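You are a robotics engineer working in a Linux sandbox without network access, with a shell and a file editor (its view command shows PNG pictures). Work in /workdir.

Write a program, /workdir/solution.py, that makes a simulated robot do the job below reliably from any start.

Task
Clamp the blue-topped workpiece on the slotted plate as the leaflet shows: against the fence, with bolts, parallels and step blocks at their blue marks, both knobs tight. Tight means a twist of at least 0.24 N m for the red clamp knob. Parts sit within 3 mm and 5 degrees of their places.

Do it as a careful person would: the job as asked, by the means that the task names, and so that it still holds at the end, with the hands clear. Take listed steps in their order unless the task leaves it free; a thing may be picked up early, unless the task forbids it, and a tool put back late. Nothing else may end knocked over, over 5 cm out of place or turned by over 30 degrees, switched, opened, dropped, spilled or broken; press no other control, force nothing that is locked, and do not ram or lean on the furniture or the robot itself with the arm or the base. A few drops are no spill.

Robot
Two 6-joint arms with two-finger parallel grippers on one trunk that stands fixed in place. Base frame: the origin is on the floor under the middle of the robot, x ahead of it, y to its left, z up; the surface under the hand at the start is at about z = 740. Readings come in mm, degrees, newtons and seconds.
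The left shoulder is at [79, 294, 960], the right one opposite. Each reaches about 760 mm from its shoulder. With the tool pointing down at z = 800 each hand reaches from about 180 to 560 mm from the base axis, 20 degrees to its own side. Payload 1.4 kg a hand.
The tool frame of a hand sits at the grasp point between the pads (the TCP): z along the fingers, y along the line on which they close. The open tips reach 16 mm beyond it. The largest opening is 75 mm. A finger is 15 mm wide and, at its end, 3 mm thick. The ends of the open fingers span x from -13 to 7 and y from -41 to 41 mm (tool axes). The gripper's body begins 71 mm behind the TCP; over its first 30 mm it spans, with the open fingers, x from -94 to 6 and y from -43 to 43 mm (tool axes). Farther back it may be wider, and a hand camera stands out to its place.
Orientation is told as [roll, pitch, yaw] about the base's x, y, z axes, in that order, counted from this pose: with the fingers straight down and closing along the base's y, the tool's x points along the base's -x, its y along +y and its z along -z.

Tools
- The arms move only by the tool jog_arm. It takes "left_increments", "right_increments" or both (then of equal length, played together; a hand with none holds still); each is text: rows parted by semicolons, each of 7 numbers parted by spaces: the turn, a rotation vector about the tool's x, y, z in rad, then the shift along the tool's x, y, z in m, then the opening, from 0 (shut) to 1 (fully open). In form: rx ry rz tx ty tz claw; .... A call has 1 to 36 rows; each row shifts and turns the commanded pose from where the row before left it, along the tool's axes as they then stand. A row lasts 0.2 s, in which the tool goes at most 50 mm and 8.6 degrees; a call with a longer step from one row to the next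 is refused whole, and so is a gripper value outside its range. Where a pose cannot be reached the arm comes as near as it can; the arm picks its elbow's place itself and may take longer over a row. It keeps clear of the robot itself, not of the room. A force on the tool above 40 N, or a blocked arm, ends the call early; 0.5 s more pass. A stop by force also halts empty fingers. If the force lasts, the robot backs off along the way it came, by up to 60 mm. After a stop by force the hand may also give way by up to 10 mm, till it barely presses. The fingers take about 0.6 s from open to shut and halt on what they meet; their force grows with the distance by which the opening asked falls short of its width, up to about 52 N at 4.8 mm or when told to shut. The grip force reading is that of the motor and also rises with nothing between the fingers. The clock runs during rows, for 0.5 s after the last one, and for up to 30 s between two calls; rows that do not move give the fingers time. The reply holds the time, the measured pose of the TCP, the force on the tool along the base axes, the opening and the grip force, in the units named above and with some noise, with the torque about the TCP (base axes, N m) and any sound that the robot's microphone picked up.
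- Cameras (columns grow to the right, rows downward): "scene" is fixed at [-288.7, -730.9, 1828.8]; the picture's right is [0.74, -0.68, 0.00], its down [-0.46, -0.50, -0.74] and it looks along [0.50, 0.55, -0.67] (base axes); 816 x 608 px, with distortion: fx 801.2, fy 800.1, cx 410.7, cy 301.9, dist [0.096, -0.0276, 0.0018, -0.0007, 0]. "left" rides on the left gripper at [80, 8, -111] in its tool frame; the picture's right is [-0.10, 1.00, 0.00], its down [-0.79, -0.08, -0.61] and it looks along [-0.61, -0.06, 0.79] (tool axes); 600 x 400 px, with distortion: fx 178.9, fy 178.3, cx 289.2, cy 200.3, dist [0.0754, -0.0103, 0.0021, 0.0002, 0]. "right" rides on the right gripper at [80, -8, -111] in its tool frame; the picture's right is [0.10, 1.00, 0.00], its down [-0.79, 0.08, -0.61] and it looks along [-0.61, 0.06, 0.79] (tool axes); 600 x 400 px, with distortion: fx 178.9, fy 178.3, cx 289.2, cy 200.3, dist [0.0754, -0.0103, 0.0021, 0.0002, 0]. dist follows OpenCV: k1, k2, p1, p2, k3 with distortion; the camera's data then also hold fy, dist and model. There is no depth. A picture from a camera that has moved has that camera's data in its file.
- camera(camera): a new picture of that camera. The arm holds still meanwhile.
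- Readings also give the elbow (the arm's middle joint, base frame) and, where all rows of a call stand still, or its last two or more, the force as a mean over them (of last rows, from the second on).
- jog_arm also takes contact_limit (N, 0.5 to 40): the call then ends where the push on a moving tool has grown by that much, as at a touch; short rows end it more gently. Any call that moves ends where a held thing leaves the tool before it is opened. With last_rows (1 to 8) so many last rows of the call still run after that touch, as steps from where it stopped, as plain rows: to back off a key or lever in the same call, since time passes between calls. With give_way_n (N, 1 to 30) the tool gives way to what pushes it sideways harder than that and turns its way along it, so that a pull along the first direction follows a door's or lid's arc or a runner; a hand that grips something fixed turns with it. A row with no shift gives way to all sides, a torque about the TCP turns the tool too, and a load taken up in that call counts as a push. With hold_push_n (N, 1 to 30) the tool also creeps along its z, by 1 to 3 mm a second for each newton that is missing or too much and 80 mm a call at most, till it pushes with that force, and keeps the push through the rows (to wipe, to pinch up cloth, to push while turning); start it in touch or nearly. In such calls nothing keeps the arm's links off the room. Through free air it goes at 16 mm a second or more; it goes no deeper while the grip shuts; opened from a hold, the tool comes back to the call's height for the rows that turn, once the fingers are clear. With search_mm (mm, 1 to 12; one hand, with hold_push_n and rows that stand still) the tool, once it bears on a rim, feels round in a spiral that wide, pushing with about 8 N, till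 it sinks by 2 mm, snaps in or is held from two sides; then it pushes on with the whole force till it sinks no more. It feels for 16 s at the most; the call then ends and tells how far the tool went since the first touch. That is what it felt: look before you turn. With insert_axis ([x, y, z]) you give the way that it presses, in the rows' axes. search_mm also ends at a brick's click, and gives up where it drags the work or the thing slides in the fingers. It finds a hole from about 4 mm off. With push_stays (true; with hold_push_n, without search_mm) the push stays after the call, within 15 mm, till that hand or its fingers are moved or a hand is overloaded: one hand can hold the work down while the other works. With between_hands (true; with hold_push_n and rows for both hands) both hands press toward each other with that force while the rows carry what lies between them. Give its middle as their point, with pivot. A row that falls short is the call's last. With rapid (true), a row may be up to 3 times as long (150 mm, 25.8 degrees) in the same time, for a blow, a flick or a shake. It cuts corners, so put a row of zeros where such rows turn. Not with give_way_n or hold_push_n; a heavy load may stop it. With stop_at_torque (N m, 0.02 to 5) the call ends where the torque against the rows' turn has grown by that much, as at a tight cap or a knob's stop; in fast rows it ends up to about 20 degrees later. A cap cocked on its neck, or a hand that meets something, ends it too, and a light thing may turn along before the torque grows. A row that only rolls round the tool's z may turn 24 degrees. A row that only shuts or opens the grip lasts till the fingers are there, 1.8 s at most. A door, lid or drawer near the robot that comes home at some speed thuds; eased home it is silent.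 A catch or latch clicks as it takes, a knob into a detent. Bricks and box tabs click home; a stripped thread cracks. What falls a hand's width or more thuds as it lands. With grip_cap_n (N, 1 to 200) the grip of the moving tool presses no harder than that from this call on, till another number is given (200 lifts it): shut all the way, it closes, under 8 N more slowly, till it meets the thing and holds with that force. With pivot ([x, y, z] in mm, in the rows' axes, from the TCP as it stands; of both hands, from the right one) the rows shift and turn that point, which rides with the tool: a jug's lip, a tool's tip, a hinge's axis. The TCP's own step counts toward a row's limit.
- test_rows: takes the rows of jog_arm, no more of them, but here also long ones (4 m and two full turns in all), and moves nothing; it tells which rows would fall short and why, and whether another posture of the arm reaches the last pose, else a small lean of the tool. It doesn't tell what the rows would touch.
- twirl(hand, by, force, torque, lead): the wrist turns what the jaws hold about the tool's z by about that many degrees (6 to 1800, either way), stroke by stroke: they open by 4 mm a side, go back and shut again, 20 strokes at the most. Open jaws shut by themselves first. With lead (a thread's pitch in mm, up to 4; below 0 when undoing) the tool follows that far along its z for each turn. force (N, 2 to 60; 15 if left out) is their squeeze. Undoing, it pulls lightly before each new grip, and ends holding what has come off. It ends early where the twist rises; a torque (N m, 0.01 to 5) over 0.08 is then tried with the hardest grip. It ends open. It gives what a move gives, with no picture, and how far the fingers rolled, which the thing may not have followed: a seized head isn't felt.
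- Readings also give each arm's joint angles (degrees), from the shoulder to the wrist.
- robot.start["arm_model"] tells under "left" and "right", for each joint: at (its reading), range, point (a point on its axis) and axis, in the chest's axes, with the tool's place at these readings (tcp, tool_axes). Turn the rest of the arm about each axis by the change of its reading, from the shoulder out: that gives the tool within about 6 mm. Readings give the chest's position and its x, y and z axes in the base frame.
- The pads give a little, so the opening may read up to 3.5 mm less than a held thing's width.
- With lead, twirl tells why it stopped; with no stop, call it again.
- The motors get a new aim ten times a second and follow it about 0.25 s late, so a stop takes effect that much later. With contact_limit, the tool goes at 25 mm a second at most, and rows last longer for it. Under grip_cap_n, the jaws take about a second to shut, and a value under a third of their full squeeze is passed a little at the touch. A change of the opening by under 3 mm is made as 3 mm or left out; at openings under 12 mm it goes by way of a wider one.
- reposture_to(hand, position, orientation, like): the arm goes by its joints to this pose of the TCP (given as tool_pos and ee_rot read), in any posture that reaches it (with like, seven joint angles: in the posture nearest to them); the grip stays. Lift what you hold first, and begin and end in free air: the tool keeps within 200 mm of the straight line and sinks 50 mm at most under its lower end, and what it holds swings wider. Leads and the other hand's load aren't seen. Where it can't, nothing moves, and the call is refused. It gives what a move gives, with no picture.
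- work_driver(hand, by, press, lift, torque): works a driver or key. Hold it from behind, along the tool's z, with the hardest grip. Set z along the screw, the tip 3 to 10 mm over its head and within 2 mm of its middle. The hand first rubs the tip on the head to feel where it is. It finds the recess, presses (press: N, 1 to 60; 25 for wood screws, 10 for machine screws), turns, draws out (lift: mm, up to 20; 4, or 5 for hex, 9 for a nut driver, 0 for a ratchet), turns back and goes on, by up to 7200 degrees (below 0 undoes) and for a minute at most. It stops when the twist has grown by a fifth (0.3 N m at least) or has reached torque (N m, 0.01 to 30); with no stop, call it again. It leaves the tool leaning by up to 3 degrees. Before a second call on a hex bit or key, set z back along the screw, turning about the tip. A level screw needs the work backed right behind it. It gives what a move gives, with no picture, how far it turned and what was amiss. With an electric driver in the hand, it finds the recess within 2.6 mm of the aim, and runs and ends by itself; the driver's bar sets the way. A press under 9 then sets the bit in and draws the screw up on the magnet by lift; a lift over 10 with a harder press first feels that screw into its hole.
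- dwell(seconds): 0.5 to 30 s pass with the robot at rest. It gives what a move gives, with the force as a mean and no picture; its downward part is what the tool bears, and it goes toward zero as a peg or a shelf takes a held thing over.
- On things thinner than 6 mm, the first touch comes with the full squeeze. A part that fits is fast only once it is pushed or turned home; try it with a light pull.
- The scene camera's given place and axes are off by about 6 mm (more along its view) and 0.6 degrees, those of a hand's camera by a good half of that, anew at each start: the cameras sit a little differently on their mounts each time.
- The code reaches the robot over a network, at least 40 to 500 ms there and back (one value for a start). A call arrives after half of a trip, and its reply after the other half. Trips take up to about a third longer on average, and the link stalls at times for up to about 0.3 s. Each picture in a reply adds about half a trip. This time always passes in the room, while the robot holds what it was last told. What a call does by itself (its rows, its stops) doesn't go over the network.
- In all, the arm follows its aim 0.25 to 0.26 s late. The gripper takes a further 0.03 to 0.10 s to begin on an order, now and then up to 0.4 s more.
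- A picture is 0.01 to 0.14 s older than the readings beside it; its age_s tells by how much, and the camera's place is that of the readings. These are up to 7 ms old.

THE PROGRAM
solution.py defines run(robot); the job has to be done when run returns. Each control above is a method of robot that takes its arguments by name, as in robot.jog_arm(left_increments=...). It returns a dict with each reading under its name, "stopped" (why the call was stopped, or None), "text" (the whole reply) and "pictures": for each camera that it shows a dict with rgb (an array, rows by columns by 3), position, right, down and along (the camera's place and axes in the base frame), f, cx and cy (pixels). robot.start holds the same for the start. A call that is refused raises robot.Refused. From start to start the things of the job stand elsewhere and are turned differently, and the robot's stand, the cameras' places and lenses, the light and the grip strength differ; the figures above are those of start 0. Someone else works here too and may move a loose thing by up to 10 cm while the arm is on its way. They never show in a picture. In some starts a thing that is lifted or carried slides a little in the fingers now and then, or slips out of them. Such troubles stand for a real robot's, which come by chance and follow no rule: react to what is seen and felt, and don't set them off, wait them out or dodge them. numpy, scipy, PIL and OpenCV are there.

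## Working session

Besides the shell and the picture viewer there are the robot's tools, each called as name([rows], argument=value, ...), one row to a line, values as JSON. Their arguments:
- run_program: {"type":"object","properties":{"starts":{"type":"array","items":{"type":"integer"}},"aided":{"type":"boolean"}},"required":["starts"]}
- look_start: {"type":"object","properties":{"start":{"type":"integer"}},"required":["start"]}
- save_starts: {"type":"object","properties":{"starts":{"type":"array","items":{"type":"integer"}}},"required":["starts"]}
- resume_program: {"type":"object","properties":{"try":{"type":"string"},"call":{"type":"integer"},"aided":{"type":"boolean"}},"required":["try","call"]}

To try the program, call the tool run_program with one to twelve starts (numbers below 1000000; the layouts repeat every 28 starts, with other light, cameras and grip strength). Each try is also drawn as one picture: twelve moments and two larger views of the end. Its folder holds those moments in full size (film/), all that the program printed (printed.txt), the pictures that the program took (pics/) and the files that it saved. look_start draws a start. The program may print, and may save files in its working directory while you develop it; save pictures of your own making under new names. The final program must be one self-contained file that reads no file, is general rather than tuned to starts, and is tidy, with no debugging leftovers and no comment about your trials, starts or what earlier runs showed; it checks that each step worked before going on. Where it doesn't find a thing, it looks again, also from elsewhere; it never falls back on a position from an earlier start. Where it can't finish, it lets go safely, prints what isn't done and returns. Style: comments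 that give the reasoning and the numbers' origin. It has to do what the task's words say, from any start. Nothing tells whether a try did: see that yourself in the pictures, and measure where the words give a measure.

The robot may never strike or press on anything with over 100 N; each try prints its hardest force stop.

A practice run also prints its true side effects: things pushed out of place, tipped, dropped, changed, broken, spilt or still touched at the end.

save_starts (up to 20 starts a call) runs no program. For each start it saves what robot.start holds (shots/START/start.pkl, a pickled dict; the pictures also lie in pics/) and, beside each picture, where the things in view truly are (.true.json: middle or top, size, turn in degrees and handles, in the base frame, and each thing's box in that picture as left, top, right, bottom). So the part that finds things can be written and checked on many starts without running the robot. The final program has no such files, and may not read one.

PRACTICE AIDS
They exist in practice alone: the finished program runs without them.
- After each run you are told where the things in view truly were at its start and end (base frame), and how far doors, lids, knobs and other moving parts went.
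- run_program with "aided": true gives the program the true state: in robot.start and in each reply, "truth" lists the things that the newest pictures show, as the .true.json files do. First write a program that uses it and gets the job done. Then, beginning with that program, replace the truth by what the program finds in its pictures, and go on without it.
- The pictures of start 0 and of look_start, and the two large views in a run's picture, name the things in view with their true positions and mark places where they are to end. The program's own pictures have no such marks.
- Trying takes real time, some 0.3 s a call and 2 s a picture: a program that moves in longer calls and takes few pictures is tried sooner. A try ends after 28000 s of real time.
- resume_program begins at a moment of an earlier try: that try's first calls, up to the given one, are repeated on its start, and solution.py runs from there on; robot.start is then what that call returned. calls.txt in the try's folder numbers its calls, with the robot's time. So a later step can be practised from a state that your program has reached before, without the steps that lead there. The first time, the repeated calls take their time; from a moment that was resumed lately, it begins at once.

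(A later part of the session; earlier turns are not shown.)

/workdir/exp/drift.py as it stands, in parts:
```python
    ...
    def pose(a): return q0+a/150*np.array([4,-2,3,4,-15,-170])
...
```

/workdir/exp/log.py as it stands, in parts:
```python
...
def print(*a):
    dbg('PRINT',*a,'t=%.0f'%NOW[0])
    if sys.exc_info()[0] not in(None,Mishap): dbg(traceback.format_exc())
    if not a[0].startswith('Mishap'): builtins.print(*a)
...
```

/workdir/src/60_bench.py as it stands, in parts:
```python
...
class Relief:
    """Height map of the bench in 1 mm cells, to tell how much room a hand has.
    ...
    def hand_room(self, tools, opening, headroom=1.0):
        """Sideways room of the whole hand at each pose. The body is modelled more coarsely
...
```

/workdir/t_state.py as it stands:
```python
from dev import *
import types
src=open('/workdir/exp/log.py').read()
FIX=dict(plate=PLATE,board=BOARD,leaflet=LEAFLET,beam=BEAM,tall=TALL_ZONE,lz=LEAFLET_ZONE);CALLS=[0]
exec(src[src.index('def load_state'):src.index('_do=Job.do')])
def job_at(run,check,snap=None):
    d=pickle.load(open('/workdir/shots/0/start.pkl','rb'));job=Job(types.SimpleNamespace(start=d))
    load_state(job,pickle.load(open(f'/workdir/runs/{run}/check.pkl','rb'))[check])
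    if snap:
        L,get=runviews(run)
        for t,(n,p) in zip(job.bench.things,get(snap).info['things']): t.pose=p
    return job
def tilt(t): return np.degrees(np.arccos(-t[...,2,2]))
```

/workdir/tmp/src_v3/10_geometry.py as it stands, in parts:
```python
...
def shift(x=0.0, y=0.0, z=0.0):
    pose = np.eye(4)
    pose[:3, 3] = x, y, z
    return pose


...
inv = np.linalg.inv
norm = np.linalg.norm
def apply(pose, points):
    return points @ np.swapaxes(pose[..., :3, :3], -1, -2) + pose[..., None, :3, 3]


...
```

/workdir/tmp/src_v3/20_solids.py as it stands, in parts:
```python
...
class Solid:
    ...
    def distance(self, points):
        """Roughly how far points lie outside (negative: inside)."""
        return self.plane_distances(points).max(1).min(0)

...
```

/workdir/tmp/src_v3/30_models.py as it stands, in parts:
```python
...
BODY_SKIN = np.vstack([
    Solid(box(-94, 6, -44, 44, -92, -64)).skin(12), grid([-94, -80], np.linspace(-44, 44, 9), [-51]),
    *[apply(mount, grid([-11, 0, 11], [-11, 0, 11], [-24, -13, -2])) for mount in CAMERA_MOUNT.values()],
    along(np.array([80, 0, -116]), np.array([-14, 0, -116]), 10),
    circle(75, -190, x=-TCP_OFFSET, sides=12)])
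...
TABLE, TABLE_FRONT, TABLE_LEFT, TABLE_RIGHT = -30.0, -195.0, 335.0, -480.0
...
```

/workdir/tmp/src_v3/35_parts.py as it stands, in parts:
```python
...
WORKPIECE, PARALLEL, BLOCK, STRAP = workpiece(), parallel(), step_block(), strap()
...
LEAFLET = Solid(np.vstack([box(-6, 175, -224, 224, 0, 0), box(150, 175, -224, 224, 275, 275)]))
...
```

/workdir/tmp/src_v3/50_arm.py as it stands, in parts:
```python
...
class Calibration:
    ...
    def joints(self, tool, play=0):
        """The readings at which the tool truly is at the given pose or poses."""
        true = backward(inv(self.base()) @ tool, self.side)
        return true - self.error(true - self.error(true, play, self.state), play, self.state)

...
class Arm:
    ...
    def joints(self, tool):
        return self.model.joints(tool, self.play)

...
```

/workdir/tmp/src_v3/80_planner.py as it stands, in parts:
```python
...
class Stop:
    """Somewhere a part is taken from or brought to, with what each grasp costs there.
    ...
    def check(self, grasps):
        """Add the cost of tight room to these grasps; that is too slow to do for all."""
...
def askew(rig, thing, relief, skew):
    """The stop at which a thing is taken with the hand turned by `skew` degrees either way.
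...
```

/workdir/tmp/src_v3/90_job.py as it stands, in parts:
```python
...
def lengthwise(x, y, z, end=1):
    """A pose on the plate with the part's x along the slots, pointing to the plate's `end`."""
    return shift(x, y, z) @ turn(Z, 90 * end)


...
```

```bash
cd /workdir; cat src/90_job.py
```

```text
# ---------------------------------------------------------------- the job

def lengthwise(x, y, z, end=1):
    """A pose on the plate with the part's x along the slots, pointing to the plate's `end`."""
    return shift(x, y, z) @ turn(Z, 90 * end)


def nearest(poses, pose):
    return poses[norm(untwist(inv(pose) @ poses), axis=1).argmin()]


class Undone(Exception):
    """A part that was in its place has been moved, so an earlier step is due again."""


class Job:
    """The leaflet's steps. Heights follow from the parts' sizes, places from the blue marks."""

    # For each attempt at a step, in mm; the task allows 3, and measuring errs by up to 0.5.
    SLACKS = (1.8, 1.8, 2.0, 2.0, 2.2, 2.2, 2.4, 2.4, 2.6, 2.6)
    # A washer will follow its bolt. A block is aimed 0.7 mm outward, to leave its strap room.
    EXTRA_SLACK = {WASHER: 1.5, BLOCK: -0.4}
    HELD_DOWN_BY = {PARALLEL: WORKPIECE, WORKPIECE: STRAP, BLOCK: STRAP}  # till then they lie loose
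    # The workpiece with the fence behind it, as one thing to be pinched.
    PAIR = Kind("workpiece", WORKPIECE.solid, None, None, turns(1), [],
                [Pinch(shift(y=-7), 64, (-9, 9, 2, 12))])

    def __init__(self, robot):
        self.rig = Rig(robot)
        self.bench, self.scout = self.rig.bench, Scout(self.rig)
        self.handler = Handler(self.rig, self.scout)
        self.placed = {}  # (kind, end of the plate) -> thing

    def fetch(self, thing, pose, **wishes):
        """Take a thing up for a pose; returns the arm and the pose's equal that suits the grasp."""
        kind = thing.kind
        move = self.handler.fetch(thing, lambda: Stop(self.rig, kind, pose @ kind.symmetry,
                                                      self.bench.relief([thing]), **wishes))
        return move.arm, move.end

    def take_in_place(self, thing, goal, **wishes):
        """Grip a part that has only to be shifted; returns the same as `fetch`."""
        kind = thing.kind
        stop = Stop(self.rig, kind, thing.pose @ kind.symmetry, self.bench.relief([thing]),
                    [shift(*kind.middle(goal) - thing.middle)], **wishes)
        move = Move(stop, stop).feasible()
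        self.handler.grasp(thing, move)
        return move.arm, nearest(goal @ kind.symmetry, move.start)

    def stand(self, thing, goal):
        """Stand a part on the plate or on the parallels, coming down well clear of the fence."""
        if thing.nearly_placed():
            arm, pose = self.take_in_place(thing, goal, tilt=30)
        else:
            arm, pose = self.fetch(thing, goal, tilt=30)
            self.handler.carry(arm, shift(-4) @ pose)
            arm.line(shift(-4, 0, 9) @ pose @ inv(arm.hold), 5)
        self.handler.put(arm, pose)
        self.handler.release(arm, pose)

    def enter_slot(self, thing, goal):
        """Stand a bolt in the end pocket and work its head under the slot's lips."""
        handler, way = self.handler, -LAND_END - 11 - goal[Y, 3]
        arm, pose = self.fetch(thing, goal, tilt=30, closing=Y,
                               moves=[shift(y=y) for y in np.linspace(way - 5, 0, 5)[:-1]])
        mouth = shift(y=way) @ pose
        handler.carry(arm, shift(y=-5) @ mouth)
        handler.push(arm, shift(0, -5, 6) @ mouth)
        # The head has only 0.6 mm of play to each side, but pressed against the land's end it
        # snaps in as it is drawn past. It trails the soft arm by some 5 mm.
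        for aside in (8, -11, 13, -13):
            handler.touch_down(arm, shift(y=-1.8) @ mouth, 0.5)
            sweep = ((0, 7), (-aside, 7), (aside, 7), (-aside / 2, 7), (0, 10), (0, 15))
            tools = np.array([shift(x, y, -0.7) @ mouth @ inv(arm.hold) for x, y in sweep])
            arm.follow(arm.joints(tools), 2, free=False)
            if (arm.tool @ arm.hold - mouth)[Y, 3] > 4.5:
                return arm, pose
            handler.push(arm, shift(y=-9) @ mouth)
        raise arm.fail("a bolt would not enter the slot")

    def slide_in(self, thing, goal):
        """Bring a bolt to its mark. Gripped, it would tilt the soft wrist and wedge in the slot,
        so one open finger, leaning back, pushes it along with its very tip."""
        handler = self.handler
        if in_slot(BOLT, thing.pose):
            self.scout.review([thing], 4)
            arm, pose = self.take_in_place(thing, goal, closing=Y)
        else:
            arm, pose = self.enter_slot(thing, goal)
        tool = pose @ inv(arm.hold)
        tool = raised(tool, 3 - (tool[Z] @ HAND_OUTLINE[:2].T).min())
        way = (arm.tool - tool)[Y, 3]
        ahead = -np.sign(way) * 6  # at this opening the bolt trails the hand's middle by 6 mm
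        arm.grip(20)
        arm.load, thing.pose = None, shift(y=way) @ pose
        leaning = about(goal[:3, 3] * [1, 1, 0], turn(X, 0.8 * ahead)) @ tool
        for y in np.linspace(way, ahead, int(abs(way) / 15) + 2):
            arm.line(shift(y=y) @ leaning, 5)
            lag = arm.miss(shift(y=y) @ leaning, handler.PAD_MIDDLE)[Y]
            thing.pose = shift(y=y - lag - ahead) @ pose
            if abs(lag) > 10:
                raise Mishap("a bolt sticks in the slot")
        arm.line(tool, 4)
        self.rig.snap(arm)
        arm.settle(tool, [1.5, 0.5, 2, 1, 1.5, 2], handler.PAD_MIDDLE)
        for opening in (6, 20):  # closing centres it
            arm.grip(opening)
        handler.lift(arm)
        thing.pose = pose
        handler.track(thing, arm, 1.5, 0.15)

    def plug_in(self, thing, goal):
        """Set the fence's pins into their holes."""
        arm, pose = self.fetch(thing, goal, tilt=30)
        self.handler.insert(arm, raised(pose, 10), 10)
        self.handler.lower(arm, pose)
        self.handler.release(arm, pose)

    def seat(self, thing, goal):
        """Stand the workpiece just short of the fence, then pinch the two together."""
        handler = self.handler
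        self.stand(thing, shift(-1.8) @ goal)
        thing.pose = nearest(thing.pose @ WORKPIECE.symmetry, goal)
        stop = Stop(self.rig, self.PAIR, goal[None], self.bench.relief([thing]))
        move = Move(stop, stop).feasible()
        handler.straddle(thing, move)
        handler.close(thing, move)
        thing.pose = shift(y=thing.pose[Y, 3]) @ goal
        move.arm.grip(MAX_OPENING)
        handler.lift(move.arm)
        handler.track(thing, move.arm, 1.5, 0.15)

    def bolt_tip(self, goal):
        bolt = self.placed[BOLT, np.sign(goal[Y, 3])]
        self.scout.review([bolt])
        return apply(bolt.pose, np.array([[0, 0, 78]]))[0]

    def lay_strap(self, thing, goal):
        """Lower a strap over its bolt, well clear of the block's top step, then back onto the
        step below."""
        handler, tip, end = self.handler, self.bolt_tip(goal), np.sign(goal[Y, 3])
        self.check_loose_parts()
        # Its heel keeps 2 mm off the top step, which begins 13.5 mm beyond the block's middle.
        excess = end * (goal[Y, 3] - self.placed[BLOCK, end].middle[Y]) + 35 + 2 - 13.5
        goal = shift(y=-end * np.clip(excess, 0, 1)) @ goal
        if thing.nearly_placed():
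            arm, pose = self.take_in_place(thing, goal, tilt=25)
        else:
            arm, pose = self.fetch(thing, goal, tilt=25)
            inward = shift(tip[X], -3 * end) @ pose
            handler.insert(arm, raised(inward, tip[Z] - goal[Z, 3]), 12)
            handler.lower(arm, raised(inward, 7))
        handler.put(arm, shift(tip[X] / 2) @ pose)
        handler.release(arm, pose)

    def lay_washer(self, thing, goal):
        """Lower a washer over its bolt and let it drop the last bit, for the fingers' sake."""
        handler, tip = self.handler, self.bolt_tip(goal)
        arm, pose = self.fetch(thing, shift(*tip[:2], goal[Z, 3] + 4), tilt=25)
        handler.insert(arm, raised(pose, tip[Z] - goal[Z, 3] - 4), 11)
        handler.release(arm, raised(pose, -4))

    def slide_back(self, strap):
        """Under its knob a strap cannot be lifted, but it can be slid to its place."""
        self.scout.review([strap])
        if strap.error() > 1.5:
            arm, pose = self.take_in_place(strap, strap.goal, tilt=25)
            tool = raised(pose, 0.5) @ inv(arm.hold)
            arm.line(tool, 3, free=False)
            arm.settle(tool, [0.6, 0.6, 1.2, 1.5, 1.5, 1], arm.hold[:3, 3])
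            self.handler.release(arm, pose)

    def screw_on(self, knob, goal):
        """Set a knob on its bolt, down which it slides by 8 mm to the thread, and wind it tight."""
        handler, strap = self.handler, self.placed[STRAP, np.sign(goal[Y, 3])]
        if knob.near_goal() and knob.pose[Z, Z] > 0.9:
            self.scout.review([knob], height=1.5)
            if knob.pose[Z, 3] < goal[Z, 3] + 1:  # it is tight, but something is off its place
                Winder(handler, knob, goal).loosen()
            self.slide_back(strap)
        else:
            arm, pose = self.fetch(knob, shift(*self.bolt_tip(goal)), tilt=20)
            handler.insert(arm, pose, 8)
            handler.let_go(arm, raised(pose, -8))
            handler.track(knob, arm, 0.8, 0.5)
        Winder(handler, knob, goal).tighten()
        # While it is loose, the bolt rubs along the strap's slot and may work it off its place.
        self.scout.review([strap])
        if strap.error() > 2.5:
            raise Mishap(f"a strap has crept {strap.error():.1f} mm off its place")

    def steps(self):
        for end in (1, -1):
            yield BOLT, end, lengthwise(0, end * BOLT_Y, SLOT_FLOOR), self.slide_in
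        yield FENCE, 0, lengthwise(FENCE_X, 0, -10), self.plug_in
        for end in (-1, 1):
            yield PARALLEL, end, lengthwise(-12.2, end * PARALLEL_Y, 0), self.stand
        # The strap that is tightened first draws the workpiece 0.7 mm its way.
        yield WORKPIECE, 0, lengthwise(0, 0.7, 16), self.seat
        for end in (-1, 1):
            yield BLOCK, end, lengthwise(0, end * 78.2, 0, end), self.stand
        for end in (-1, 1):
            yield STRAP, end, lengthwise(0, end * 55, 36, end), self.lay_strap
        for end in (-1, 1):
            yield WASHER, end, shift(*self.placed[BOLT, end].pose[:2, 3], 46), self.lay_washer
        for end in (-1, 1):
            yield KNOB, end, shift(0, end * BOLT_Y, 50), self.screw_on

    def check_loose_parts(self, closely=False):
        """Strike off the placed parts that lay loose and have been moved; Undone if there are any."""
        before = len(self.placed)
        for key, thing in list(self.placed.items()):
            covers = [t for t in self.bench.things if t.kind is self.HELD_DOWN_BY.get(thing.kind)]
            if covers and not any(t.near_goal() and norm(t.middle - thing.middle) < 70 for t in covers):
                if not self.scout.still_there(thing, closely):
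                    print(f"Mishap: a {thing.kind.name} is no longer in its place.")
                    del self.placed[key]
        if len(self.placed) < before:
            raise Undone

    def take_stock(self, thing, slack):
        """After a mishap: empty the hands and see what has become of the parts. Returns whether
        the thing has come to rest in its place anyway."""
        self.handler.recover()
        self.scout.locate(thing)
        self.check_loose_parts(closely=True)
        # The workpiece and the knobs take more than placing.
        return thing.kind not in (WORKPIECE, KNOB) and thing.near_goal() and thing.error() < slack

    def do(self, kind, end, goal, skill):
        """Carry out one step, and again after a mishap, each time with a little more slack."""
        free = [t for t in self.bench.things if t.kind is kind and t not in self.placed.values()]
        thing = min(free, key=lambda t: np.inf if t.pose is None else norm(t.middle - goal[:3, 3]))
        upset, thing.goal = thing.goal is not None, goal
        for slack in np.add(self.SLACKS, self.EXTRA_SLACK.get(kind, 0)):
            try:
                if not (upset and self.take_stock(thing, slack)):
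                    skill(thing, goal)
                shows = kind is KNOB or self.scout.review([thing])
                self.check_loose_parts()
                if not shows:
                    raise Mishap(f"a {kind.name} does not show in its place")
                if thing.error() > slack:
                    raise Mishap(f"a {kind.name} is {thing.error():.1f} mm off its place")
                self.placed[kind, end] = thing
                return
            except Mishap as mishap:
                print(f"Mishap: {mishap}.")
                upset = True
        raise Mishap(f"a {kind.name} could not be put in its place")

    def build(self):
        """Always do the first step that is not done; of 14, a few may come round again."""
        for _ in range(24):
            due = next((step for step in self.steps() if step[:2] not in self.placed), None)
            if due is None:
                return
            with contextlib.suppress(Undone):
                self.do(*due)

    def inspect(self):
        """Measure the clamp once more, since tightening may have shifted something. Bolts and
        washers are hidden by now; they are where their knobs are."""
        for side in (-1, 1):
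            parts = [thing for (kind, end), thing in self.placed.items()
                     if end * side >= 0 and kind in (WORKPIECE, BLOCK, STRAP, KNOB)]
            self.scout.review(parts)
            for thing in parts:
                if thing.error() > 3:
                    raise Mishap(f"a {thing.kind.name} is {thing.error():.1f} mm off its place")

    def run(self):
        faults = []
        try:
            self.scout.survey()
            self.build()
            self.inspect()
        except Exception as trouble:  # whatever ends the job, the hands must still let go
            faults.append(str(trouble))
        self.handler.withdraw()
        faults += [f"{thing.kind.name} not placed" for thing in self.bench.things
                   if thing not in self.placed.values()]
        print(f"Not done: {'; '.join(faults)}." if faults else "The workpiece is clamped.")


def run(robot):
    Job(robot).run()
```

```bash
cd /workdir; export OMP_NUM_THREADS=1; sed -n 80,200p runs/063_start452/dbg.txt | cut -c1-200; cat > t_452.py <<'E'
from t_state import *
import time
job=job_at('063_start452','located');rig=job.rig;b=job.bench
t=max((t for t in b.things if t.kind is BLOCK),key=lambda t:norm(t.middle))
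print(t.pose.round(2)); print({k.__class__.__name__+str(i):P[:3,3].round(0) for i,(k,P) in enumerate(b.fixtures.items())})
for a in rig.arms: print(a.name,a.shoulder, norm(a.shoulder-t.middle))
goal=lengthwise(0,78.2,0,1)
relief=b.relief([t])
p0=t.pose.copy()
def count(stop):
    c0=np.isfinite(stop.costs).sum()
    stop.check(np.arange(len(stop.grasps.costs)))
    return c0,np.isfinite(stop.costs).sum(),round(stop.costs.min(),1)
for dx in (0,3,6,10,15):
    t.pose=shift(dx*0.9,dx*0.4)@p0
    s=[count(Stop(rig,BLOCK,t.pose@BLOCK.symmetry,relief))]+[count(askew(rig,t,relief,k)) for k in (12,24,36)]
    print(dx,s)
E
python t_452.py
```

```text
    snap 48 r t=247 plate n=0 s=0.00 UNLOCKED
  review knob (-140.5 -334.7 -29.3 yaw -2.4 tilt 0.0) err [0.5 0.3 0.7] yaw -0 
STEP step block 1
    snap 49 l t=256 plate n=0 s=0.00 UNLOCKED
    snap 50 l t=260 plate n=0 s=0.00 UNLOCKED
   sightings step block [49, 50] 0.61+0.35 [302. 281.  -9.] | 0.42+0.07 [301. 297. -17.] | 0.29+0.08 [286. 294.  -6.]
   sightings strap [49, 50] 0.57+0.17 [309. 278. -28.] | 0.27+0.10 [277. 292.   7.] | 0.35+0.10 [301. 290. -18.]
  inspect step block (300.7 282.6 -30.0 yaw -20.6 tilt 0.0) err [-0.3 -0.4  0.5] yaw -1 cpu 49
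 pick step block left cost 20.9 w 25 tilt 52 q [-19.  80.  35.  31.  43. -44.] hold [  -3.    0.   30.   -0. -128.   -0.] to (-125.0 -10.0 -30.0 yaw -90.0 tilt 0.0)
     grip 49.1 -> 48.8
    snap 51 l t=267 plate n=0 s=0.00 UNLOCKED
     sight c=0.57 s=0.48 n=107
   track step block (303.4 279.7 -30.9 yaw -20.6 tilt 0.0) moved [ 3.5 -1.8 -0.8  0.   0.  -0. ] err [ 2.4 -3.3 -0.4] yaw -1
    snap 52 l t=269 plate n=0 s=0.00 UNLOCKED
     sight c=0.49 s=0.55 n=107
   track step block (304.5 278.1 -31.5 yaw -19.7 tilt 0.1) moved [ 1.6 -1.1 -0.6  0.   0.   0.9] err [ 3.5 -4.9 -1. ] yaw 0
     settle 2 [-0.73 -0.69 -1.67  0.32  0.3   0.82] ()
     settle 2 [-0.67  0.48 -0.15  0.12  0.29 -0.02] ()
     grip 0.0 -> 24.7
  lift step block 65 rose 53.7 F [-3.1, -0.6, -4.1]
    snap 53 l t=282 plate n=0 s=0.00 UNLOCKED
     load s=0.22 n=112 [-0.4 -0.1  0.   0.4  0.6 -0.7] d2=2
     load s=0.29 n=104 [-1.3 -0.1  0.1 -0.1  1.7  0.9] d2=16
   see_load  (296.7 277.6 21.8 yaw -43.1 tilt 3.9) err [ 0.3 -0.4  1.2] yaw 1 T3
    snap 54 l t=290 plate n=816 s=0.33 UNLOCKED
     load s=0.39 n=104 [-0.   0.1  0.4  1.1  1.9 -0.7] d2=42
     load s=0.39 n=103 [-1.6 -0.3 -0.5  0.3  4.3  1.2] d2=123
   see_load SLID (-127.8 -3.9 -16.9 yaw -89.9 tilt 4.5) err [ 1.   0.5 -0.5] yaw 0 T4
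    snap 55 l t=294 plate n=800 s=0.24 UNLOCKED
     load s=0.42 n=106 [-0.1  0.1  0.  -0.   0.4  0.1] d2=2
     load s=0.46 n=125 [-1.7  0.1 -0.7 -0.1  2.5  0.3] d2=58
   see_load SLID (-126.4 -9.1 -11.4 yaw -89.8 tilt 2.9) err [1.8 0.8 0. ] yaw 0 T1
    snap 56 l t=298 plate n=806 s=0.09 UNLOCKED
     load s=0.46 n=124 [ 0.1 -0.3  0.1  0.4 -0.  -0.4] d2=8
     load s=0.45 n=125 [ 0.1 -0.2  0.1  0.4 -0.1 -0.2] d2=9
   see_load  (-124.1 -9.0 -12.2 yaw -90.0 tilt 0.5) err [ 0.8 -0.1 -0.7] yaw -0 T3
PRINT Mishap: a step block has slid too far in the fingers. t=298
     grip 0.0 -> 24.7
  lift step block 50 rose 49.8 F [-0.2, -1.1, -5.7]
    snap 57 l t=306 plate n=217 s=0.54 [-0.2 -2.8 -0.3 -0.4  0.1 -0.3]
     grip 42.0 -> 41.7
    snap 58 r t=328 plate n=822 s=0.78 [-0.9  0.9 -0.7  0.2  0.3  0.1]
    snap 59 r t=335 plate n=537 s=0.88 [ 0.  -0.3  0.5 -0.  -0.  -0. ]
   sightings step block [58, 59] 0.79+0.52 [-108. -180.   -7.] | 0.62+0.24 [-110. -189.  -21.]
   sightings strap [58, 59] 0.40+0.28 [-109. -190.  -25.] | 0.39+0.27 [-110. -203.   -1.] | 0.32+0.05 [-113. -170.  -25.] | 0.27+0.08 [ -93. -195.  -24.]
  inspect step block (-108.4 -180.5 -29.9 yaw -94.7 tilt 0.1) err [0.6 0.5 0.6] yaw 0 cpu 54
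    snap 60 r t=339 plate n=523 s=0.88 [-0.2  0.4  0.4  0.  -0.   0. ]
    snap 61 r t=345 plate n=988 s=0.75 [-0.4 -0.2 -0.4  0.1  0.1  0. ]
   sightings step block [60, 61] 0.79+0.54 [-109. -180.   -8.] | 0.49+0.28 [ -98. -195.  -20.] | 0.46+0.16 [ -96. -184.  -32.]
   sightings strap [60, 61] 0.32+0.22 [-117. -185.  -16.] | 0.41+0.11 [ -99. -187.  -17.] | 0.30+0.19 [-110. -202.   -0.]
  inspect step block (-108.5 -180.3 -30.0 yaw -94.8 tilt 0.1) err [0.4 0.6 0.5] yaw 0 cpu 56
 pick step block left cost 1.9 w 25 tilt 0 q [ 62.  59.  67.  52.  87. -27.] hold [   0.    0.   17.   -0. -180.   -0.] to (0.0 78.2 0.0 yaw 90.0 tilt 0.0)
     grip 41.0 -> 41.7
    snap 62 l t=360 plate n=149 s=0.78 UNLOCKED
     sight c=0.72 s=0.66 n=107
   track step block (-108.1 -180.9 -31.4 yaw -94.7 tilt 0.1) moved [ 0.5  0.5 -1.4 -0.1 -0.   0.2] err [ 0.9  0.1 -0.9] yaw 0
    snap 63 l t=362 plate n=153 s=0.80 [-0.1 -0.2 -0.7 -0.1  0.1  0.1]
     sight c=0.76 s=0.74 n=107
   track step block (-109.0 -181.1 -31.5 yaw -95.0 tilt 0.2) moved [ 0.3 -0.9 -0.1 -0.1  0.  -0.4] err [ 0.  -0.2 -1. ] yaw -0
     settle 0 [-0.97  0.22  0.13  0.17  0.1  -0.23] ()
     settle 1 [-0.45  0.17 -0.57  0.1  -0.01 -0.12] ()
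     grip 0.0 -> 24.8
  lift step block 60 rose 53.0 F [-3.6, 7.7, -4.7]
    snap 64 l t=372 plate n=162 s=0.78 [-0.7  0.3  1.   0.  -0.   0. ]
     load s=0.59 n=81 [-0.9 -0.6 -0.  -0.2 -0.1  0.2] d2=70
     load s=0.61 n=80 [-1.3 -0.6  0.4 -0.2 -0.2  0.2] d2=74
   see_load SLID (-110.0 -180.7 22.0 yaw -95.5 tilt 0.8) err [-0.8 -1.  -0.5] yaw -1 T1
    snap 65 l t=380 plate n=487 s=0.89 [ 0.9 -0.6 -0.  -0.1 -0.1 -0. ]
     load s=0.58 n=80 [-0.1  0.2 -0.  -0.3  0.1 -0.8] d2=6
     load s=0.58 n=80 [-0.1  0.2 -0.  -0.3  0.3 -0.8] d2=6
   see_load  (-7.2 81.8 15.5 yaw 90.0 tilt 1.5) err [ 1.2  1.4 -1. ] yaw -1 T1
    snap 66 l t=383 plate n=464 s=0.90 [ 0.6  0.   0.1 -0.  -0.1 -0. ]
     load s=0.51 n=80 [-0.3  0.1  0.  -0.2  0.2 -0.7] d2=5
     load s=0.52 n=80 [-0.3  0.1  0.1 -0.3  0.8 -0.7] d2=6
   see_load  (-0.3 77.8 4.8 yaw 89.8 tilt 0.4) err [ 0.5  0.9 -1.7] yaw -0 T1
     settle 9 [-0.27  0.3  -0.77  0.44 -0.18 -0.16] ()
    snap 67 l t=394 plate n=466 s=0.88 [ 0.  -0.3  0.7 -0.1 -0.  -0.1]
     load s=0.53 n=78 [-0.   0.2 -0.  -0.1  0.2 -0.5] d2=5
     load s=0.54 n=79 [-0.   0.2 -0.1 -0.1  0.8 -0.5] d2=5
   see_load  (3.1 77.4 6.1 yaw 90.2 tilt 1.0) err [ 0.8  0.7 -1.4] yaw -1 T1
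     settle 0 [-0.89  0.21 -1.77  0.45  0.02 -0.25] ()
  approach ->-1.5 (-1.3 78.4 -1.5 yaw 90.2 tilt 0.6) F [-0.4, 0.4, 0.5]
    snap 68 l t=396 plate n=471 s=0.87 [-0.4 -0.1 -0.4  0.   0.1 -0.1]
  feel_load (-1.8 77.7 0.2 yaw 90.0 tilt 0.7) err [ 0.5 -0.2 -0.3] yaw -1
  touch_down off 1.8 (-1.8 77.7 0.2 yaw 90.0 tilt 0.7) aim (0.0 78.2 0.0 yaw 90.0 tilt 0.0)
    snap 69 l t=398 plate n=467 s=0.89 [ 0.2 -0.4  0.3 -0.1 -0.  -0. ]
     load s=0.47 n=65 [-0.1 -0.3  0.2  0.1  0.2 -0.5] d2=8
     load s=0.54 n=65 [-0.4 -0.3  1.   0.1  1.1 -0.6] d2=13
   see_load  (4.1 77.8 6.2 yaw 90.3 tilt 1.2) err [-0.3 -0.1  0.7] yaw -1 T2
     settle 2 [ 0.92 -0.63  1.66  0.02 -0.24  0.19] ()
    snap 70 l t=401 plate n=461 s=0.89 [-0.1 -0.  -0.1 -0.   0.   0. ]
     load s=0.51 n=67 [-0.2 -0.2 -0.   0.2  0.3 -0.3] d2=8
     load s=0.42 n=83 [-0.3 -0.   0.2  0.7  1.  -0.7] d2=12
   see_load  (1.2 78.3 2.6 yaw 89.8 tilt 0.5) err [0.  0.4 0.1] yaw -1 T1
     settle 0 [ 1.04 -0.68  1.75  0.02 -0.22  0.19] ()
  approach ->0.1 (0.0 78.7 0.1 yaw 89.8 tilt 0.1) F [-4.1, 1.2, 1.4]
    snap 71 l t=403 plate n=455 s=0.88 [ 0.   0.1 -0.3 -0.   0.   0. ]
  feel_load (0.5 78.6 0.1 yaw 90.4 tilt 0.3) err [ 0.4 -0.4 -0.4] yaw -1 T1
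  touch_down off 0.6 (0.5 78.6 0.1 yaw 90.4 tilt 0.3) aim (0.0 78.2 0.0 yaw 90.0 tilt 0.0)
     grip 42.1 -> 41.9
    snap 72 l t=409 plate n=558 s=0.84 [-0.3 -0.2 -0.1 -0.   0.  -0. ]
     sight c=0.72 s=0.47 n=78
   track step block (0.5 77.9 -0.0 yaw 90.8 tilt 0.0) moved [-0.5  0.6 -0.  -0.  -0.   0.8] err [ 0.5 -1.1  0.5] yaw -0
    snap 73 l t=414 plate n=594 s=0.76 [-0.2  0.7 -0.7  0.2  0.1 -0.1]
    snap 74 l t=420 plate n=750 s=0.73 [-0.2 -0.7 -0.4 -0.2  0.1 -0.1]
  review step block (-0.0 78.6 -0.1 yaw 90.8 tilt 0.1) err [-0.  -0.4  0.4] yaw -0 
DONE step block 1 (-0.0 78.6 -0.1 yaw 90.8 tilt 0.1) call 249 t=420 cpu 58
PRINT Not done: bolt not placed; bolt not placed; fence not placed; parallel not placed; parallel not placed; workpiece not placed; strap not placed; strap not placed; washer not placed; washer not pl
[[  0.94   0.35   0.   300.91]
 [ -0.35   0.94  -0.   281.98]
 [ -0.    -0.     1.   -30.  ]
 [  0.     0.     0.     1.  ]]
{'Solid0': array([0., 0., 0.]), 'Solid1': array([-394.,  -90., -773.]), 'Solid2': array([198.,  24., -30.]), 'Solid3': array([  27., -297.,  -31.])}
left [-331.31  202.95  183.92] 665.2956917199319
right [-338.75 -385.47  189.17] 945.1768448553323
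0 [(np.int64(76), np.int64(0), np.float64(inf)), (np.int64(149), np.int64(0), np.float64(inf)), (np.int64(123), np.int64(3), np.float64(13.5)), (np.int64(122), np.int64(0), np.float64(inf))]
3 [(np.int64(70), np.int64(0), np.float64(inf)), (np.int64(136), np.int64(0), np.float64(inf)), (np.int64(117), np.int64(1), np.float64(12.9)), (np.int64(119), np.int64(0), np.float64(inf))]
6 [(np.int64(68), np.int64(0), np.float64(inf)), (np.int64(126), np.int64(0), np.float64(inf)), (np.int64(110), np.int64(1), np.float64(13.4)), (np.int64(115), np.int64(0), np.float64(inf))]
10 [(np.int64(63), np.int64(0), np.float64(inf)), (np.int64(113), np.int64(0), np.float64(inf)), (np.int64(102), np.int64(0), np.float64(inf)), (np.int64(109), np.int64(0), np.float64(inf))]
15 [(np.int64(57), np.int64(0), np.float64(inf)), (np.int64(97), np.int64(1), np.float64(11.4)), (np.int64(97), np.int64(0), np.float64(inf)), (np.int64(102), np.int64(0), np.float64(inf))]
```

View /workdir/runs/062_start452/film.png

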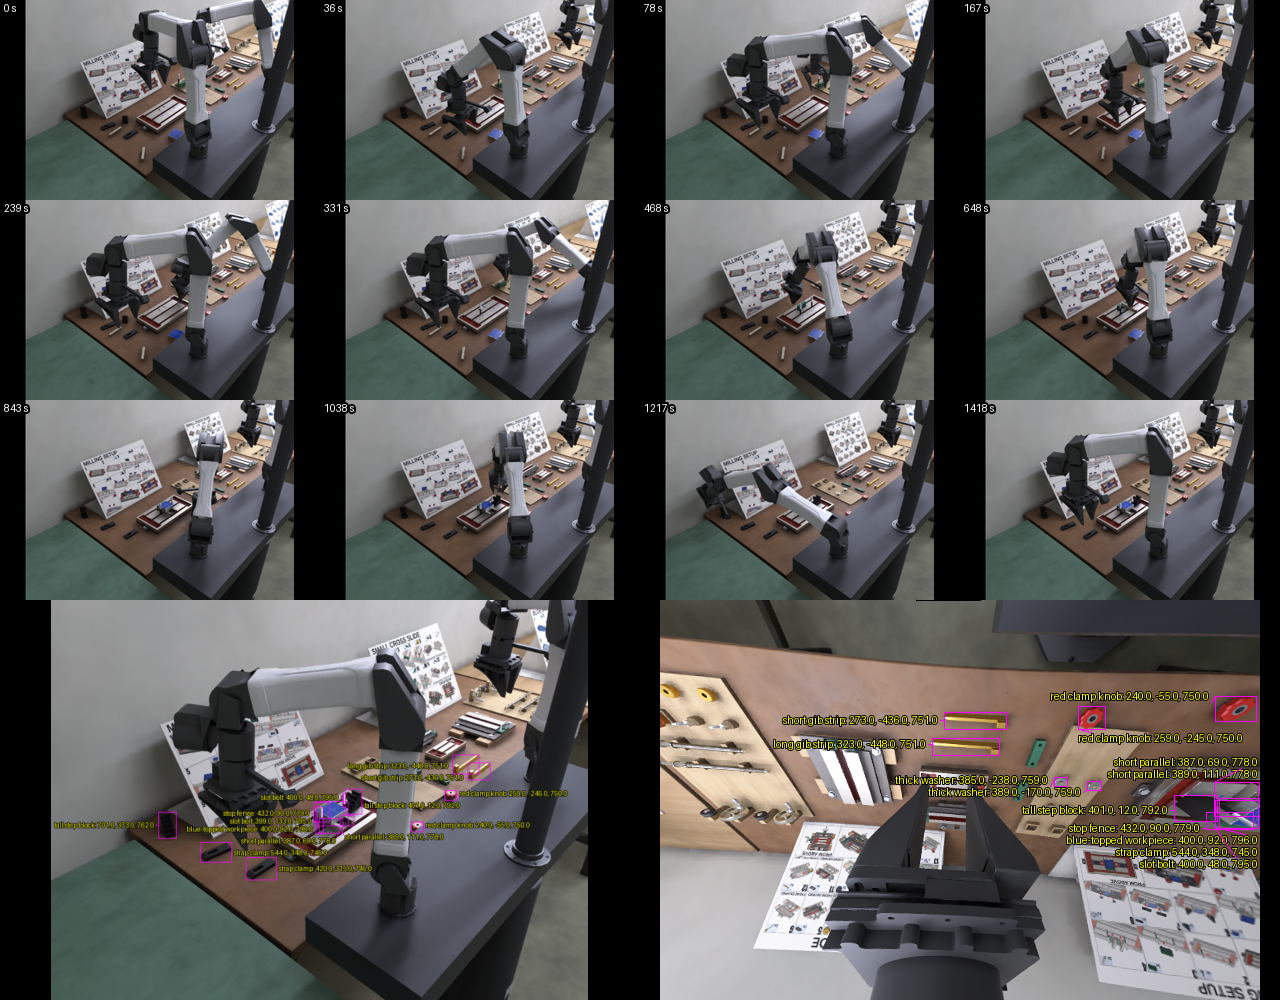

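```bash
cd /workdir; cat src/60_bench.py; grep -n -i "leaflet" src/*.py
```

```text
# ---------------------------------------------------------------- the bench

class Relief:
    """Height map of the bench in 1 mm cells, to tell how much room a hand has.

    A hand that is above the map can also be lifted straight out.
    """

    CORNER, SIZE = np.array([-450, -600]), (850, 1250)
    MARGINS = np.array([0, 1, 2, 3, 5, 8, 12, 20])

    def __init__(self, solids, floor):
        height = np.full(self.SIZE, floor, np.float32)
        for solid, pose in solids:
            self.stamp(height, solid, pose)
        discs = [cv2.getStructuringElement(cv2.MORPH_ELLIPSE, (2 * m + 1,) * 2) if m < 6
                 else np.ones((int(1.7 * m) | 1,) * 2, np.uint8) for m in self.MARGINS]
        self.maps = np.stack([cv2.dilate(height, disc) for disc in discs], -1)

    def stamp(self, height, solid, pose):
        for piece, planes in zip(solid.pieces, solid.planes):
            corners = apply(pose, piece)[:, :2] - self.CORNER
            low = np.floor(corners.min(0)).astype(int).clip(0, self.SIZE)
            high = np.ceil(corners.max(0) + 1).astype(int).clip(0, self.SIZE)
            x, y = np.ogrid[low[0]:high[0], low[1]:high[1]]
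            top, bottom = np.inf, -np.inf
            for a, b, c, d in np.unique(planes, axis=0) @ inv(pose):
                level = a * (x + self.CORNER[0]) + b * (y + self.CORNER[1]) + d
                if c > -1e-4:
                    top = np.minimum(top, -level / max(c, 1e-4))
                else:
                    bottom = np.maximum(bottom, -level / c)
            cells = height[low[0]:high[0], low[1]:high[1]]
            np.maximum(cells, top, out=cells, where=top > bottom, casting="unsafe")

    def below(self, points):
        """The greatest height within each of the MARGINS round the points."""
        cells = np.rint(points[..., :2] - self.CORNER).astype(int).clip(0, np.subtract(self.SIZE, 1))
        return self.maps[cells[..., 0], cells[..., 1]]

    def room(self, points, headroom):
        """Sideways room (mm) of each set of points; -1 if one lacks `headroom` below it."""
        above = points[..., 2:].astype(np.float32) - np.float32(headroom) > self.below(points)
        return np.r_[-1, self.MARGINS][above.all(-2).sum(-1)]

    def hand_room(self, tools, opening, headroom=1.0):
        """Sideways room of the whole hand at each pose. The body is modelled more coarsely
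        than the fingers, so it is given 3 mm more below and 5 mm more all round."""
        room = self.room(apply(tools, BODY_SKIN), headroom + 3)
        room = np.where(room == self.MARGINS[-1], room, room - 5)
        opening = np.broadcast_to(opening, room.shape)
        for side in (1, -1):
            free = room >= 0
            finger = (FINGER_SKIN + opening[free, None, None] * [0, 0.5, 0]) * [1, side, 1]
            room[free] = np.minimum(room[free], self.room(apply(tools[free], finger), headroom))
        return room


class Bench:
    """What is known to lie where."""

    PARTS = {BOLT: 2, FENCE: 1, PARALLEL: 2, WORKPIECE: 1, BLOCK: 2, STRAP: 2, WASHER: 2, KNOB: 2}
    CELL = 2.5
    LITTER_TOP = TABLE + 24  # the other jobs' parts on this table are no higher

    def __init__(self):
        self.things = [Thing(kind) for kind, count in self.PARTS.items() for _ in range(count)]
        self.begun = False
        self.fixtures = {PLATE: np.eye(4)}
        self.zones = {LEAFLET_ZONE: np.eye(4), TALL_ZONE: np.eye(4)}  # these bar hands, not sight
        # The map runs on past the arms' reach, since a part is matched with the table round it.
        self.table = level_grid((TABLE_FRONT, 370), (TABLE_RIGHT, TABLE_LEFT), self.CELL, TABLE)
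        self.litter = np.zeros(self.table.shape[:2], bool)  # where things of no known kind lie

    def missing(self, kind=None):
        return [t for t in self.things if t.pose is None and kind in (None, t.kind)]

    def solids(self, but=()):
        return [*self.fixtures.items(),
                *[(t.kind.solid, t.pose) for t in self.things if t.pose is not None and t not in but]]

    def relief(self, but=(), floor=TABLE):
        return Relief([*self.solids(but), *self.zones.items()], floor)

    def ground(self, centre, half):
        """The part of the table within `half` of a point, raised where the board lies, and
        where the plate does once anything can have fallen on it."""
        first, last = self.cells(centre - half), self.cells(centre + half)
        points = self.table[first[0]:last[0] + 1, first[1]:last[1] + 1].copy()
        for solid, half_size, top in ((BOARD, (150, 62), TABLE + 8), (PLATE, (70, 142), 0)):
            if solid in self.fixtures and (solid is BOARD or self.begun):
                local = apply(inv(self.fixtures[solid]), points)[..., :2]
                points[(abs(local) < half_size).all(-1), 2] = top
        return points

    def cells(self, points):
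        cells = np.rint((points[..., :2] - self.table[0, 0, :2]) / self.CELL).astype(int)
        return cells.clip(0, np.subtract(self.litter.shape, 1))

    def in_litter(self, points):
        """For each set of points, how deep (mm) it may dip into things of no known kind."""
        i, j = np.moveaxis(self.cells(points), -1, 0)
        return (self.litter[i, j] * (self.LITTER_TOP - points[..., 2])).max(-1, initial=0)

    def chart(self, views):
        """Note where something unknown covers the table."""
        covered, _ = mosaic(views, self.table, not_table, self.solids())
        # A part hides some table in each view; only what is never bare has a footing there.
        litter = cv2.morphologyEx(np.uint8(covered > 0.75), cv2.MORPH_OPEN, np.ones((3, 3))) > 0
        near_known = Relief(self.solids(), TABLE).below(self.table)[..., 4] > TABLE + 1
        self.litter = litter & ~near_known

    def free_spots(self, kind, but):
        """Points of the table where a part can be put down, and the free room round each."""
        taken = self.litter | (self.relief(but).below(self.table)[..., 0] > TABLE + 1)
        taken[:6] = taken[:, -6:] = True  # the table's front and left edges
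        room = cv2.distanceTransform(np.uint8(~taken), cv2.DIST_L2, 5) * self.CELL
        spots, room = self.table[::4, ::4].reshape(-1, 3), room[::4, ::4].ravel()
        enough = room > kind.solid.radius + 4
        return spots[enough], room[enough]
src/10_geometry.py:1:"""Clamp the blue-topped workpiece on the slotted plate, step by step as the leaflet shows.
src/35_parts.py:269:# The leaflet leans back by 30 degrees on a wedge; it is given 6 mm to spare.
src/35_parts.py:270:LEAFLET = Solid(np.vstack([box(-6, 175, -224, 224, 0, 0), box(150, 175, -224, 224, 275, 275)]))
src/35_parts.py:271:# Until the bench is surveyed, the hands keep out of the room in which the leaflet may stand,
src/35_parts.py:273:LEAFLET_ZONE = Solid(LEAFLET.corners * [1, 1.3, 1] + [175, -20, TABLE])
src/45_finder.py:90:def find_leaflet(views):
src/45_finder.py:91:    """The leaflet's pose, from the foot of its 436 mm wide sheet."""
src/60_bench.py:72:        self.zones = {LEAFLET_ZONE: np.eye(4), TALL_ZONE: np.eye(4)}  # these bar hands, not sight
src/75_scout.py:44:        bench.fixtures[LEAFLET] = find_leaflet(views)
src/75_scout.py:45:        del bench.zones[LEAFLET_ZONE]
src/75_scout.py:71:            # A piece of something bigger can look like a part; so can the leaflet's margin. But on
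src/75_scout.py:76:            s.score -= 0.5 * (LEAFLET.distance(apply(inv(fixtures[LEAFLET]), s.middle[None]))[0] < 3)
src/90_job.py:19:    """The leaflet's steps. Heights follow from the parts' sizes, places from the blue marks."""
```

```bash
cd /workdir; export OMP_NUM_THREADS=1; sed -n 85,115p src/45_finder.py; grep -n -A12 "^BODY_SKIN\|^HAND_OUTLINE\|^FINGER_SKIN" src/*.py | head -90; cat > t_452.py <<'E'
from t_state import *
import time
job=job_at('063_start452','located');rig=job.rig;b=job.bench
t=max((t for t in b.things if t.kind is BLOCK),key=lambda t:norm(t.middle))
print(b.fixtures[LEAFLET].round(2))
relief=b.relief([t])
empty=Relief([],TABLE)
leaf=Relief([(LEAFLET,b.fixtures[LEAFLET])],TABLE)
for k in (0,12,24,36,48):
    st=Stop(rig,BLOCK,t.pose@BLOCK.symmetry,relief) if k==0 else askew(rig,t,relief,k)
    i,j=np.nonzero(~st.checked)
    tools=st.poses[i]@st.grasps.tools[j];op=np.minimum(st.grasps.widths[j]+7,75)
    r0,r1,r2=[r.hand_room(tools,op,0.7) for r in (empty,leaf,relief)]
    print(k,len(i),'empty',(r0>=0).sum(),'leaf',(r1>=0).sum(),'all',(r2>=0).sum(), 'widths',np.unique(st.grasps.widths[j],return_counts=True))
    # depth in leaflet
    d=np.array([LEAFLET.distance(apply(inv(b.fixtures[LEAFLET])@T,BODY_SKIN)).min() for T in tools])
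    o=np.argsort(-d)[:8]
    for n in o: print('   d %.1f'%d[n],'r',r0[n],r1[n],r2[n],'w',st.grasps.widths[j[n]],'tilt %.0f'%tilt(tools[n]),'head %.0f'%np.degrees(np.arctan2(tools[n][1,2],tools[n][0,2])),'cost %.1f'%st.costs[:,i[n],j[n]].min(),'z %.0f'%tools[n][2,3],rig.arms[0].joints(tools[n]).round())
E
python t_452.py
```

```text
    best = pale_outline(views, TABLE + 8, lambda x, y: np.maximum(abs(x) - 150, abs(y) - 62),
                        range(-90, 90, 3)) @ shift(z=-8)
    return best_fit(views, BOARD, best @ turns(2), flat_doubt(best, 3, 1.5))


def find_leaflet(views):
    """The leaflet's pose, from the foot of its 436 mm wide sheet."""
    return pale_outline(views, TABLE, lambda x, y: np.where(x < 15, np.maximum(-x, abs(y) - 218), 99),
                        range(-12, 13))


def stencil(pieces, size):
    """The cells that convex pieces (corners counted in cells from the middle) cover, and a band
    round them."""
    inside = np.zeros((size, size), np.uint8)
    for piece in pieces:
        corners = ((piece + size // 2) * 16).astype(np.int32)
        cv2.fillConvexPoly(inside, cv2.convexHull(corners), 1, shift=4)
    band = cv2.dilate(inside, np.ones((7, 7), np.uint8)) - inside
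    return inside.astype(np.float32), band.astype(np.float32)


def template(inside, band):
    return inside / (inside.sum() + 1) - band / (band.sum() + 1)


class Window:
    """How much of a paint one view shows on a small screen that stands at `centre` and faces it."""

    SIZE = 72

src/30_models.py:40:FINGER_SKIN = np.vstack([(skin := finger_solid(0).skin(2.5))[skin[:, 2] > -8],
src/30_models.py-41-                         (skin := finger_solid(0).skin(4.5))[skin[:, 2] <= -8]])
src/30_models.py:42:BODY_SKIN = np.vstack([
src/30_models.py-43-    Solid(box(-94, 6, -44, 44, -92, -64)).skin(12), grid([-94, -80], np.linspace(-44, 44, 9), [-51]),
src/30_models.py-44-    *[apply(mount, grid([-11, 0, 11], [-11, 0, 11], [-24, -13, -2])) for mount in CAMERA_MOUNT.values()],
src/30_models.py-45-    along(np.array([80, 0, -116]), np.array([-14, 0, -116]), 10),
src/30_models.py-46-    circle(75, -190, x=-TCP_OFFSET, sides=12)])
src/30_models.py-47-# The few that come nearest to the table as the hand tilts, each with its headroom.
src/30_models.py:48:HAND_OUTLINE = np.array([(FINGER_FRONT, 0, FINGER_TIP + 0.5, 1), (FINGER_END, 0, FINGER_TIP + 0.5, 1),
src/30_models.py-49-                         (106, 0, -120, 1), (-96, 0, -50, 1)])
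src/30_models.py-50-# Balls (x, y, z, radius) that the robot keeps off its own body; they were mapped with test_rows.
src/30_models.py-51-GUARD_BALLS = np.array([(x, side * y, z, radius) for side in (1, -1) for x, y, z, radius in (
src/30_models.py-52-    (0, 40, 10, 27), (-10, 40, -10, 46), (-20, 40, -50, 64), (-90, 40, -80, 46), (85, 0, -130, 42))])
src/30_models.py-53-
src/30_models.py-54-
src/30_models.py-55-def hand_blockers(tool, opening):
src/30_models.py-56-    return [(FINGER_SHADOW, tool @ shift(y=opening / 2)), (BODY, tool),
src/30_models.py-57-            (FINGER_SHADOW, tool @ MIRROR @ shift(y=opening / 2))]
src/30_models.py-58-
src/30_models.py-59-
src/30_models.py-60-# ---------------------------------------------------------------- the plate
[[  1.    -0.03   0.   198.  ]
 [  0.03   1.     0.    24.  ]
 [  0.     0.     1.   -30.  ]
 [  0.     0.     0.     1.  ]]
0 76 empty 75 leaf 0 all 0 widths (array([25.]), array([76]))
   d -5.9 r 20 -6 -6 w 25.0 tilt 52 head -21 cost 1.9 z -12 [-15.  63.  73.  -5.  61. -18.]
   d -6.9 r 20 -6 -6 w 25.0 tilt 52 head -21 cost 1.9 z -14 [-14.  64.  72.  -5.  61. -18.]
   d -7.6 r 20 -6 -6 w 25.0 tilt 52 head -21 cost 1.9 z -7 [-14.  63.  71.  -4.  61. -18.]
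   d -7.6 r 20 -6 -6 w 25.0 tilt 60 head -21 cost 2.4 z 6 [-14.  62.  75. -15.  58. -14.]
   d -8.5 r 20 -6 -6 w 25.0 tilt 52 head -21 cost 1.9 z -8 [-14.  64.  71.  -4.  61. -18.]
   d -9.3 r 20 -6 -6 w 25.0 tilt 60 head -21 cost 2.4 z 4 [-14.  63.  74. -15.  59. -14.]
   d -9.7 r 20 -6 -6 w 25.0 tilt 52 head -21 cost 1.9 z -11 [-14.  64.  69.  -3.  61. -17.]
   d -10.1 r 20 -6 -6 w 25.0 tilt 52 head -21 cost 1.9 z -3 [-14.  64.  69.  -2.  62. -17.]
12 149 empty 145 leaf 0 all 0 widths (array([ 9., 18., 25., 27.]), array([  2,   4, 140,   3]))
   d 0.6 r 20 -5 -5 w 25.0 tilt 52 head -33 cost 8.6 z -12 [-17.  68.  61.   8.  51. -30.]
   d -0.8 r 20 -6 -6 w 25.0 tilt 52 head -33 cost 8.6 z -14 [-17.  69.  60.   8.  51. -30.]
   d -1.9 r 20 -6 -6 w 25.0 tilt 52 head -33 cost 8.6 z -7 [-16.  68.  59.   9.  51. -30.]
   d -1.9 r 20 -6 -6 w 25.0 tilt 60 head -33 cost 9.1 z 6 [-17.  67.  64.  -2.  47. -25.]
   d -3.2 r 20 -6 -6 w 25.0 tilt 52 head -33 cost 8.6 z -8 [-16.  69.  58.  10.  52. -29.]
   d -4.3 r 20 -6 -6 w 25.0 tilt 60 head -33 cost 4.1 z 4 [-16.  68.  63.  -2.  47. -25.]
   d -5.0 r 20 -6 -6 w 25.0 tilt 52 head -33 cost 3.6 z -11 [-16.  70.  57.  10.  52. -29.]
   d -5.6 r 20 -6 -6 w 25.0 tilt 52 head -33 cost 8.6 z -3 [-16.  69.  57.  11.  52. -29.]
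24 123 empty 120 leaf 3 all 3 widths (array([ 9., 18., 25., 27.]), array([ 7,  7, 99, 10]))
   d 8.4 r 20 3 3 w 25.0 tilt 52 head -45 cost 12.8 z -12 [-18.  79.  36.  31.  43. -45.]
   d 6.6 r 20 3 3 w 25.0 tilt 52 head -45 cost 13.2 z -14 [-18.  80.  35.  32.  43. -44.]
   d 5.2 r 20 0 0 w 25.0 tilt 60 head -45 cost 11.9 z 6 [-18.  76.  43.  20.  38. -39.]
   d 2.1 r 20 -3 -3 w 25.0 tilt 60 head -45 cost 7.1 z 4 [-18.  77.  42.  20.  38. -38.]
   d -0.5 r 20 -6 -6 w 25.0 tilt 60 head -45 cost 12.3 z 10 [-18.  77.  41.  21.  38. -38.]
   d -1.7 r 20 -6 -6 w 25.0 tilt 60 head -45 cost 12.6 z 16 [-17.  77.  39.  22.  38. -38.]
   d -5.5 r 20 -6 -6 w 25.0 tilt 60 head -45 cost 6.6 z 6 [-17.  79.  38.  21.  39. -37.]
   d -7.9 r 20 -6 -6 w 25.0 tilt 60 head -45 cost 7.1 z 12 [-17.  79.  36.  22.  39. -37.]
36 122 empty 119 leaf 0 all 0 widths (array([ 9., 18., 25., 27.]), array([10, 10, 90, 12]))
   d -21.8 r 20 -6 -6 w 25.0 tilt 45 head 15 cost 5.2 z 10 [-7. 70. 49. 14. 94. 12.]
   d -22.2 r 20 -6 -6 w 25.0 tilt 60 head 15 cost 12.2 z 6 [ -6.  59.  84. -25.  97.  10.]
   d -22.5 r 20 -6 -6 w 25.0 tilt 52 head 15 cost 11.7 z -7 [ -6.  59.  80. -14.  96.  11.]
   d -22.6 r 20 -6 -6 w 25.0 tilt 45 head 15 cost 5.0 z 14 [-7. 69. 51. 13. 94. 12.]
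   d -22.7 r 20 -6 -6 w 25.0 tilt 52 head 15 cost 5.0 z 9 [-6. 65. 64. -4. 95. 11.]
   d -22.7 r 20 -6 -6 w 25.0 tilt 45 head 15 cost 6.8 z -3 [-7. 77. 38. 18. 94. 11.]
   d -22.8 r 20 -6 -6 w 25.0 tilt 45 head 15 cost 5.2 z -0 [-7. 71. 49. 13. 94. 12.]
   d -22.8 r 20 -6 -6 w 25.0 tilt 45 head 15 cost 4.8 z -5 [-7. 70. 52. 10. 94. 12.]
48 119 empty 116 leaf 0 all 0 widths (array([ 9., 18., 25., 27.]), array([10, 11, 83, 15]))
   d -18.3 r -6 -6 -6 w 9.0 tilt 67 head 21 cost 14.4 z 23 [ -1.  57.  90. -36. 107.  13.]
   d -27.2 r 20 -6 -6 w 25.0 tilt 45 head 27 cost 6.8 z 10 [ -5.  72.  44.  19. 104.  22.]
   d -27.9 r 20 -6 -6 w 27.0 tilt 60 head 21 cost 13.8 z 4 [ -3.  59.  85. -24. 104.  15.]
   d -28.1 r 20 -6 -6 w 25.0 tilt 45 head 27 cost 6.5 z 14 [ -5.  71.  46.  18. 104.  22.]
   d -28.2 r 20 -6 -6 w 9.0 tilt 60 head 21 cost 13.8 z 22 [ -2.  57.  83. -21. 105.  15.]
   d -28.7 r 20 -6 -6 w 25.0 tilt 45 head 27 cost 6.3 z 5 [ -5.  71.  48.  16. 104.  22.]
   d -29.3 r 20 -6 -6 w 18.0 tilt 60 head 21 cost 13.8 z 14 [ -3.  59.  81. -21. 104.  15.]
   d -29.3 r 20 -6 -6 w 25.0 tilt 52 head 27 cost 6.0 z 9 [ -4.  67.  60.   1. 106.  20.]
```

```bash
cd /workdir; ls runs/063_start452/pics | sed -n 85,112p; python - <<'E'
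from PIL import Image
import glob
fs=sorted(glob.glob('/workdir/runs/063_start452/pics/*left*.png'))
print(len(fs),fs[:3])
E
```

```text
143_left.json
143_left.png
146_left.json
146_left.png
149_left.json
149_left.png
153_left.json
153_left.png
156_left.json
156_left.png
159_left.json
159_left.png
163_left.json
163_left.png
169_right.json
169_right.png
172_right.json
172_right.png
178_left.json
178_left.png
181_left.json
181_left.png
186_left.json
186_left.png
188_left.json
188_left.png
197_left.json
197_left.png
49 ['/workdir/runs/063_start452/pics/000_left.png', '/workdir/runs/063_start452/pics/006_left.png', '/workdir/runs/063_start452/pics/008_left.png']
```

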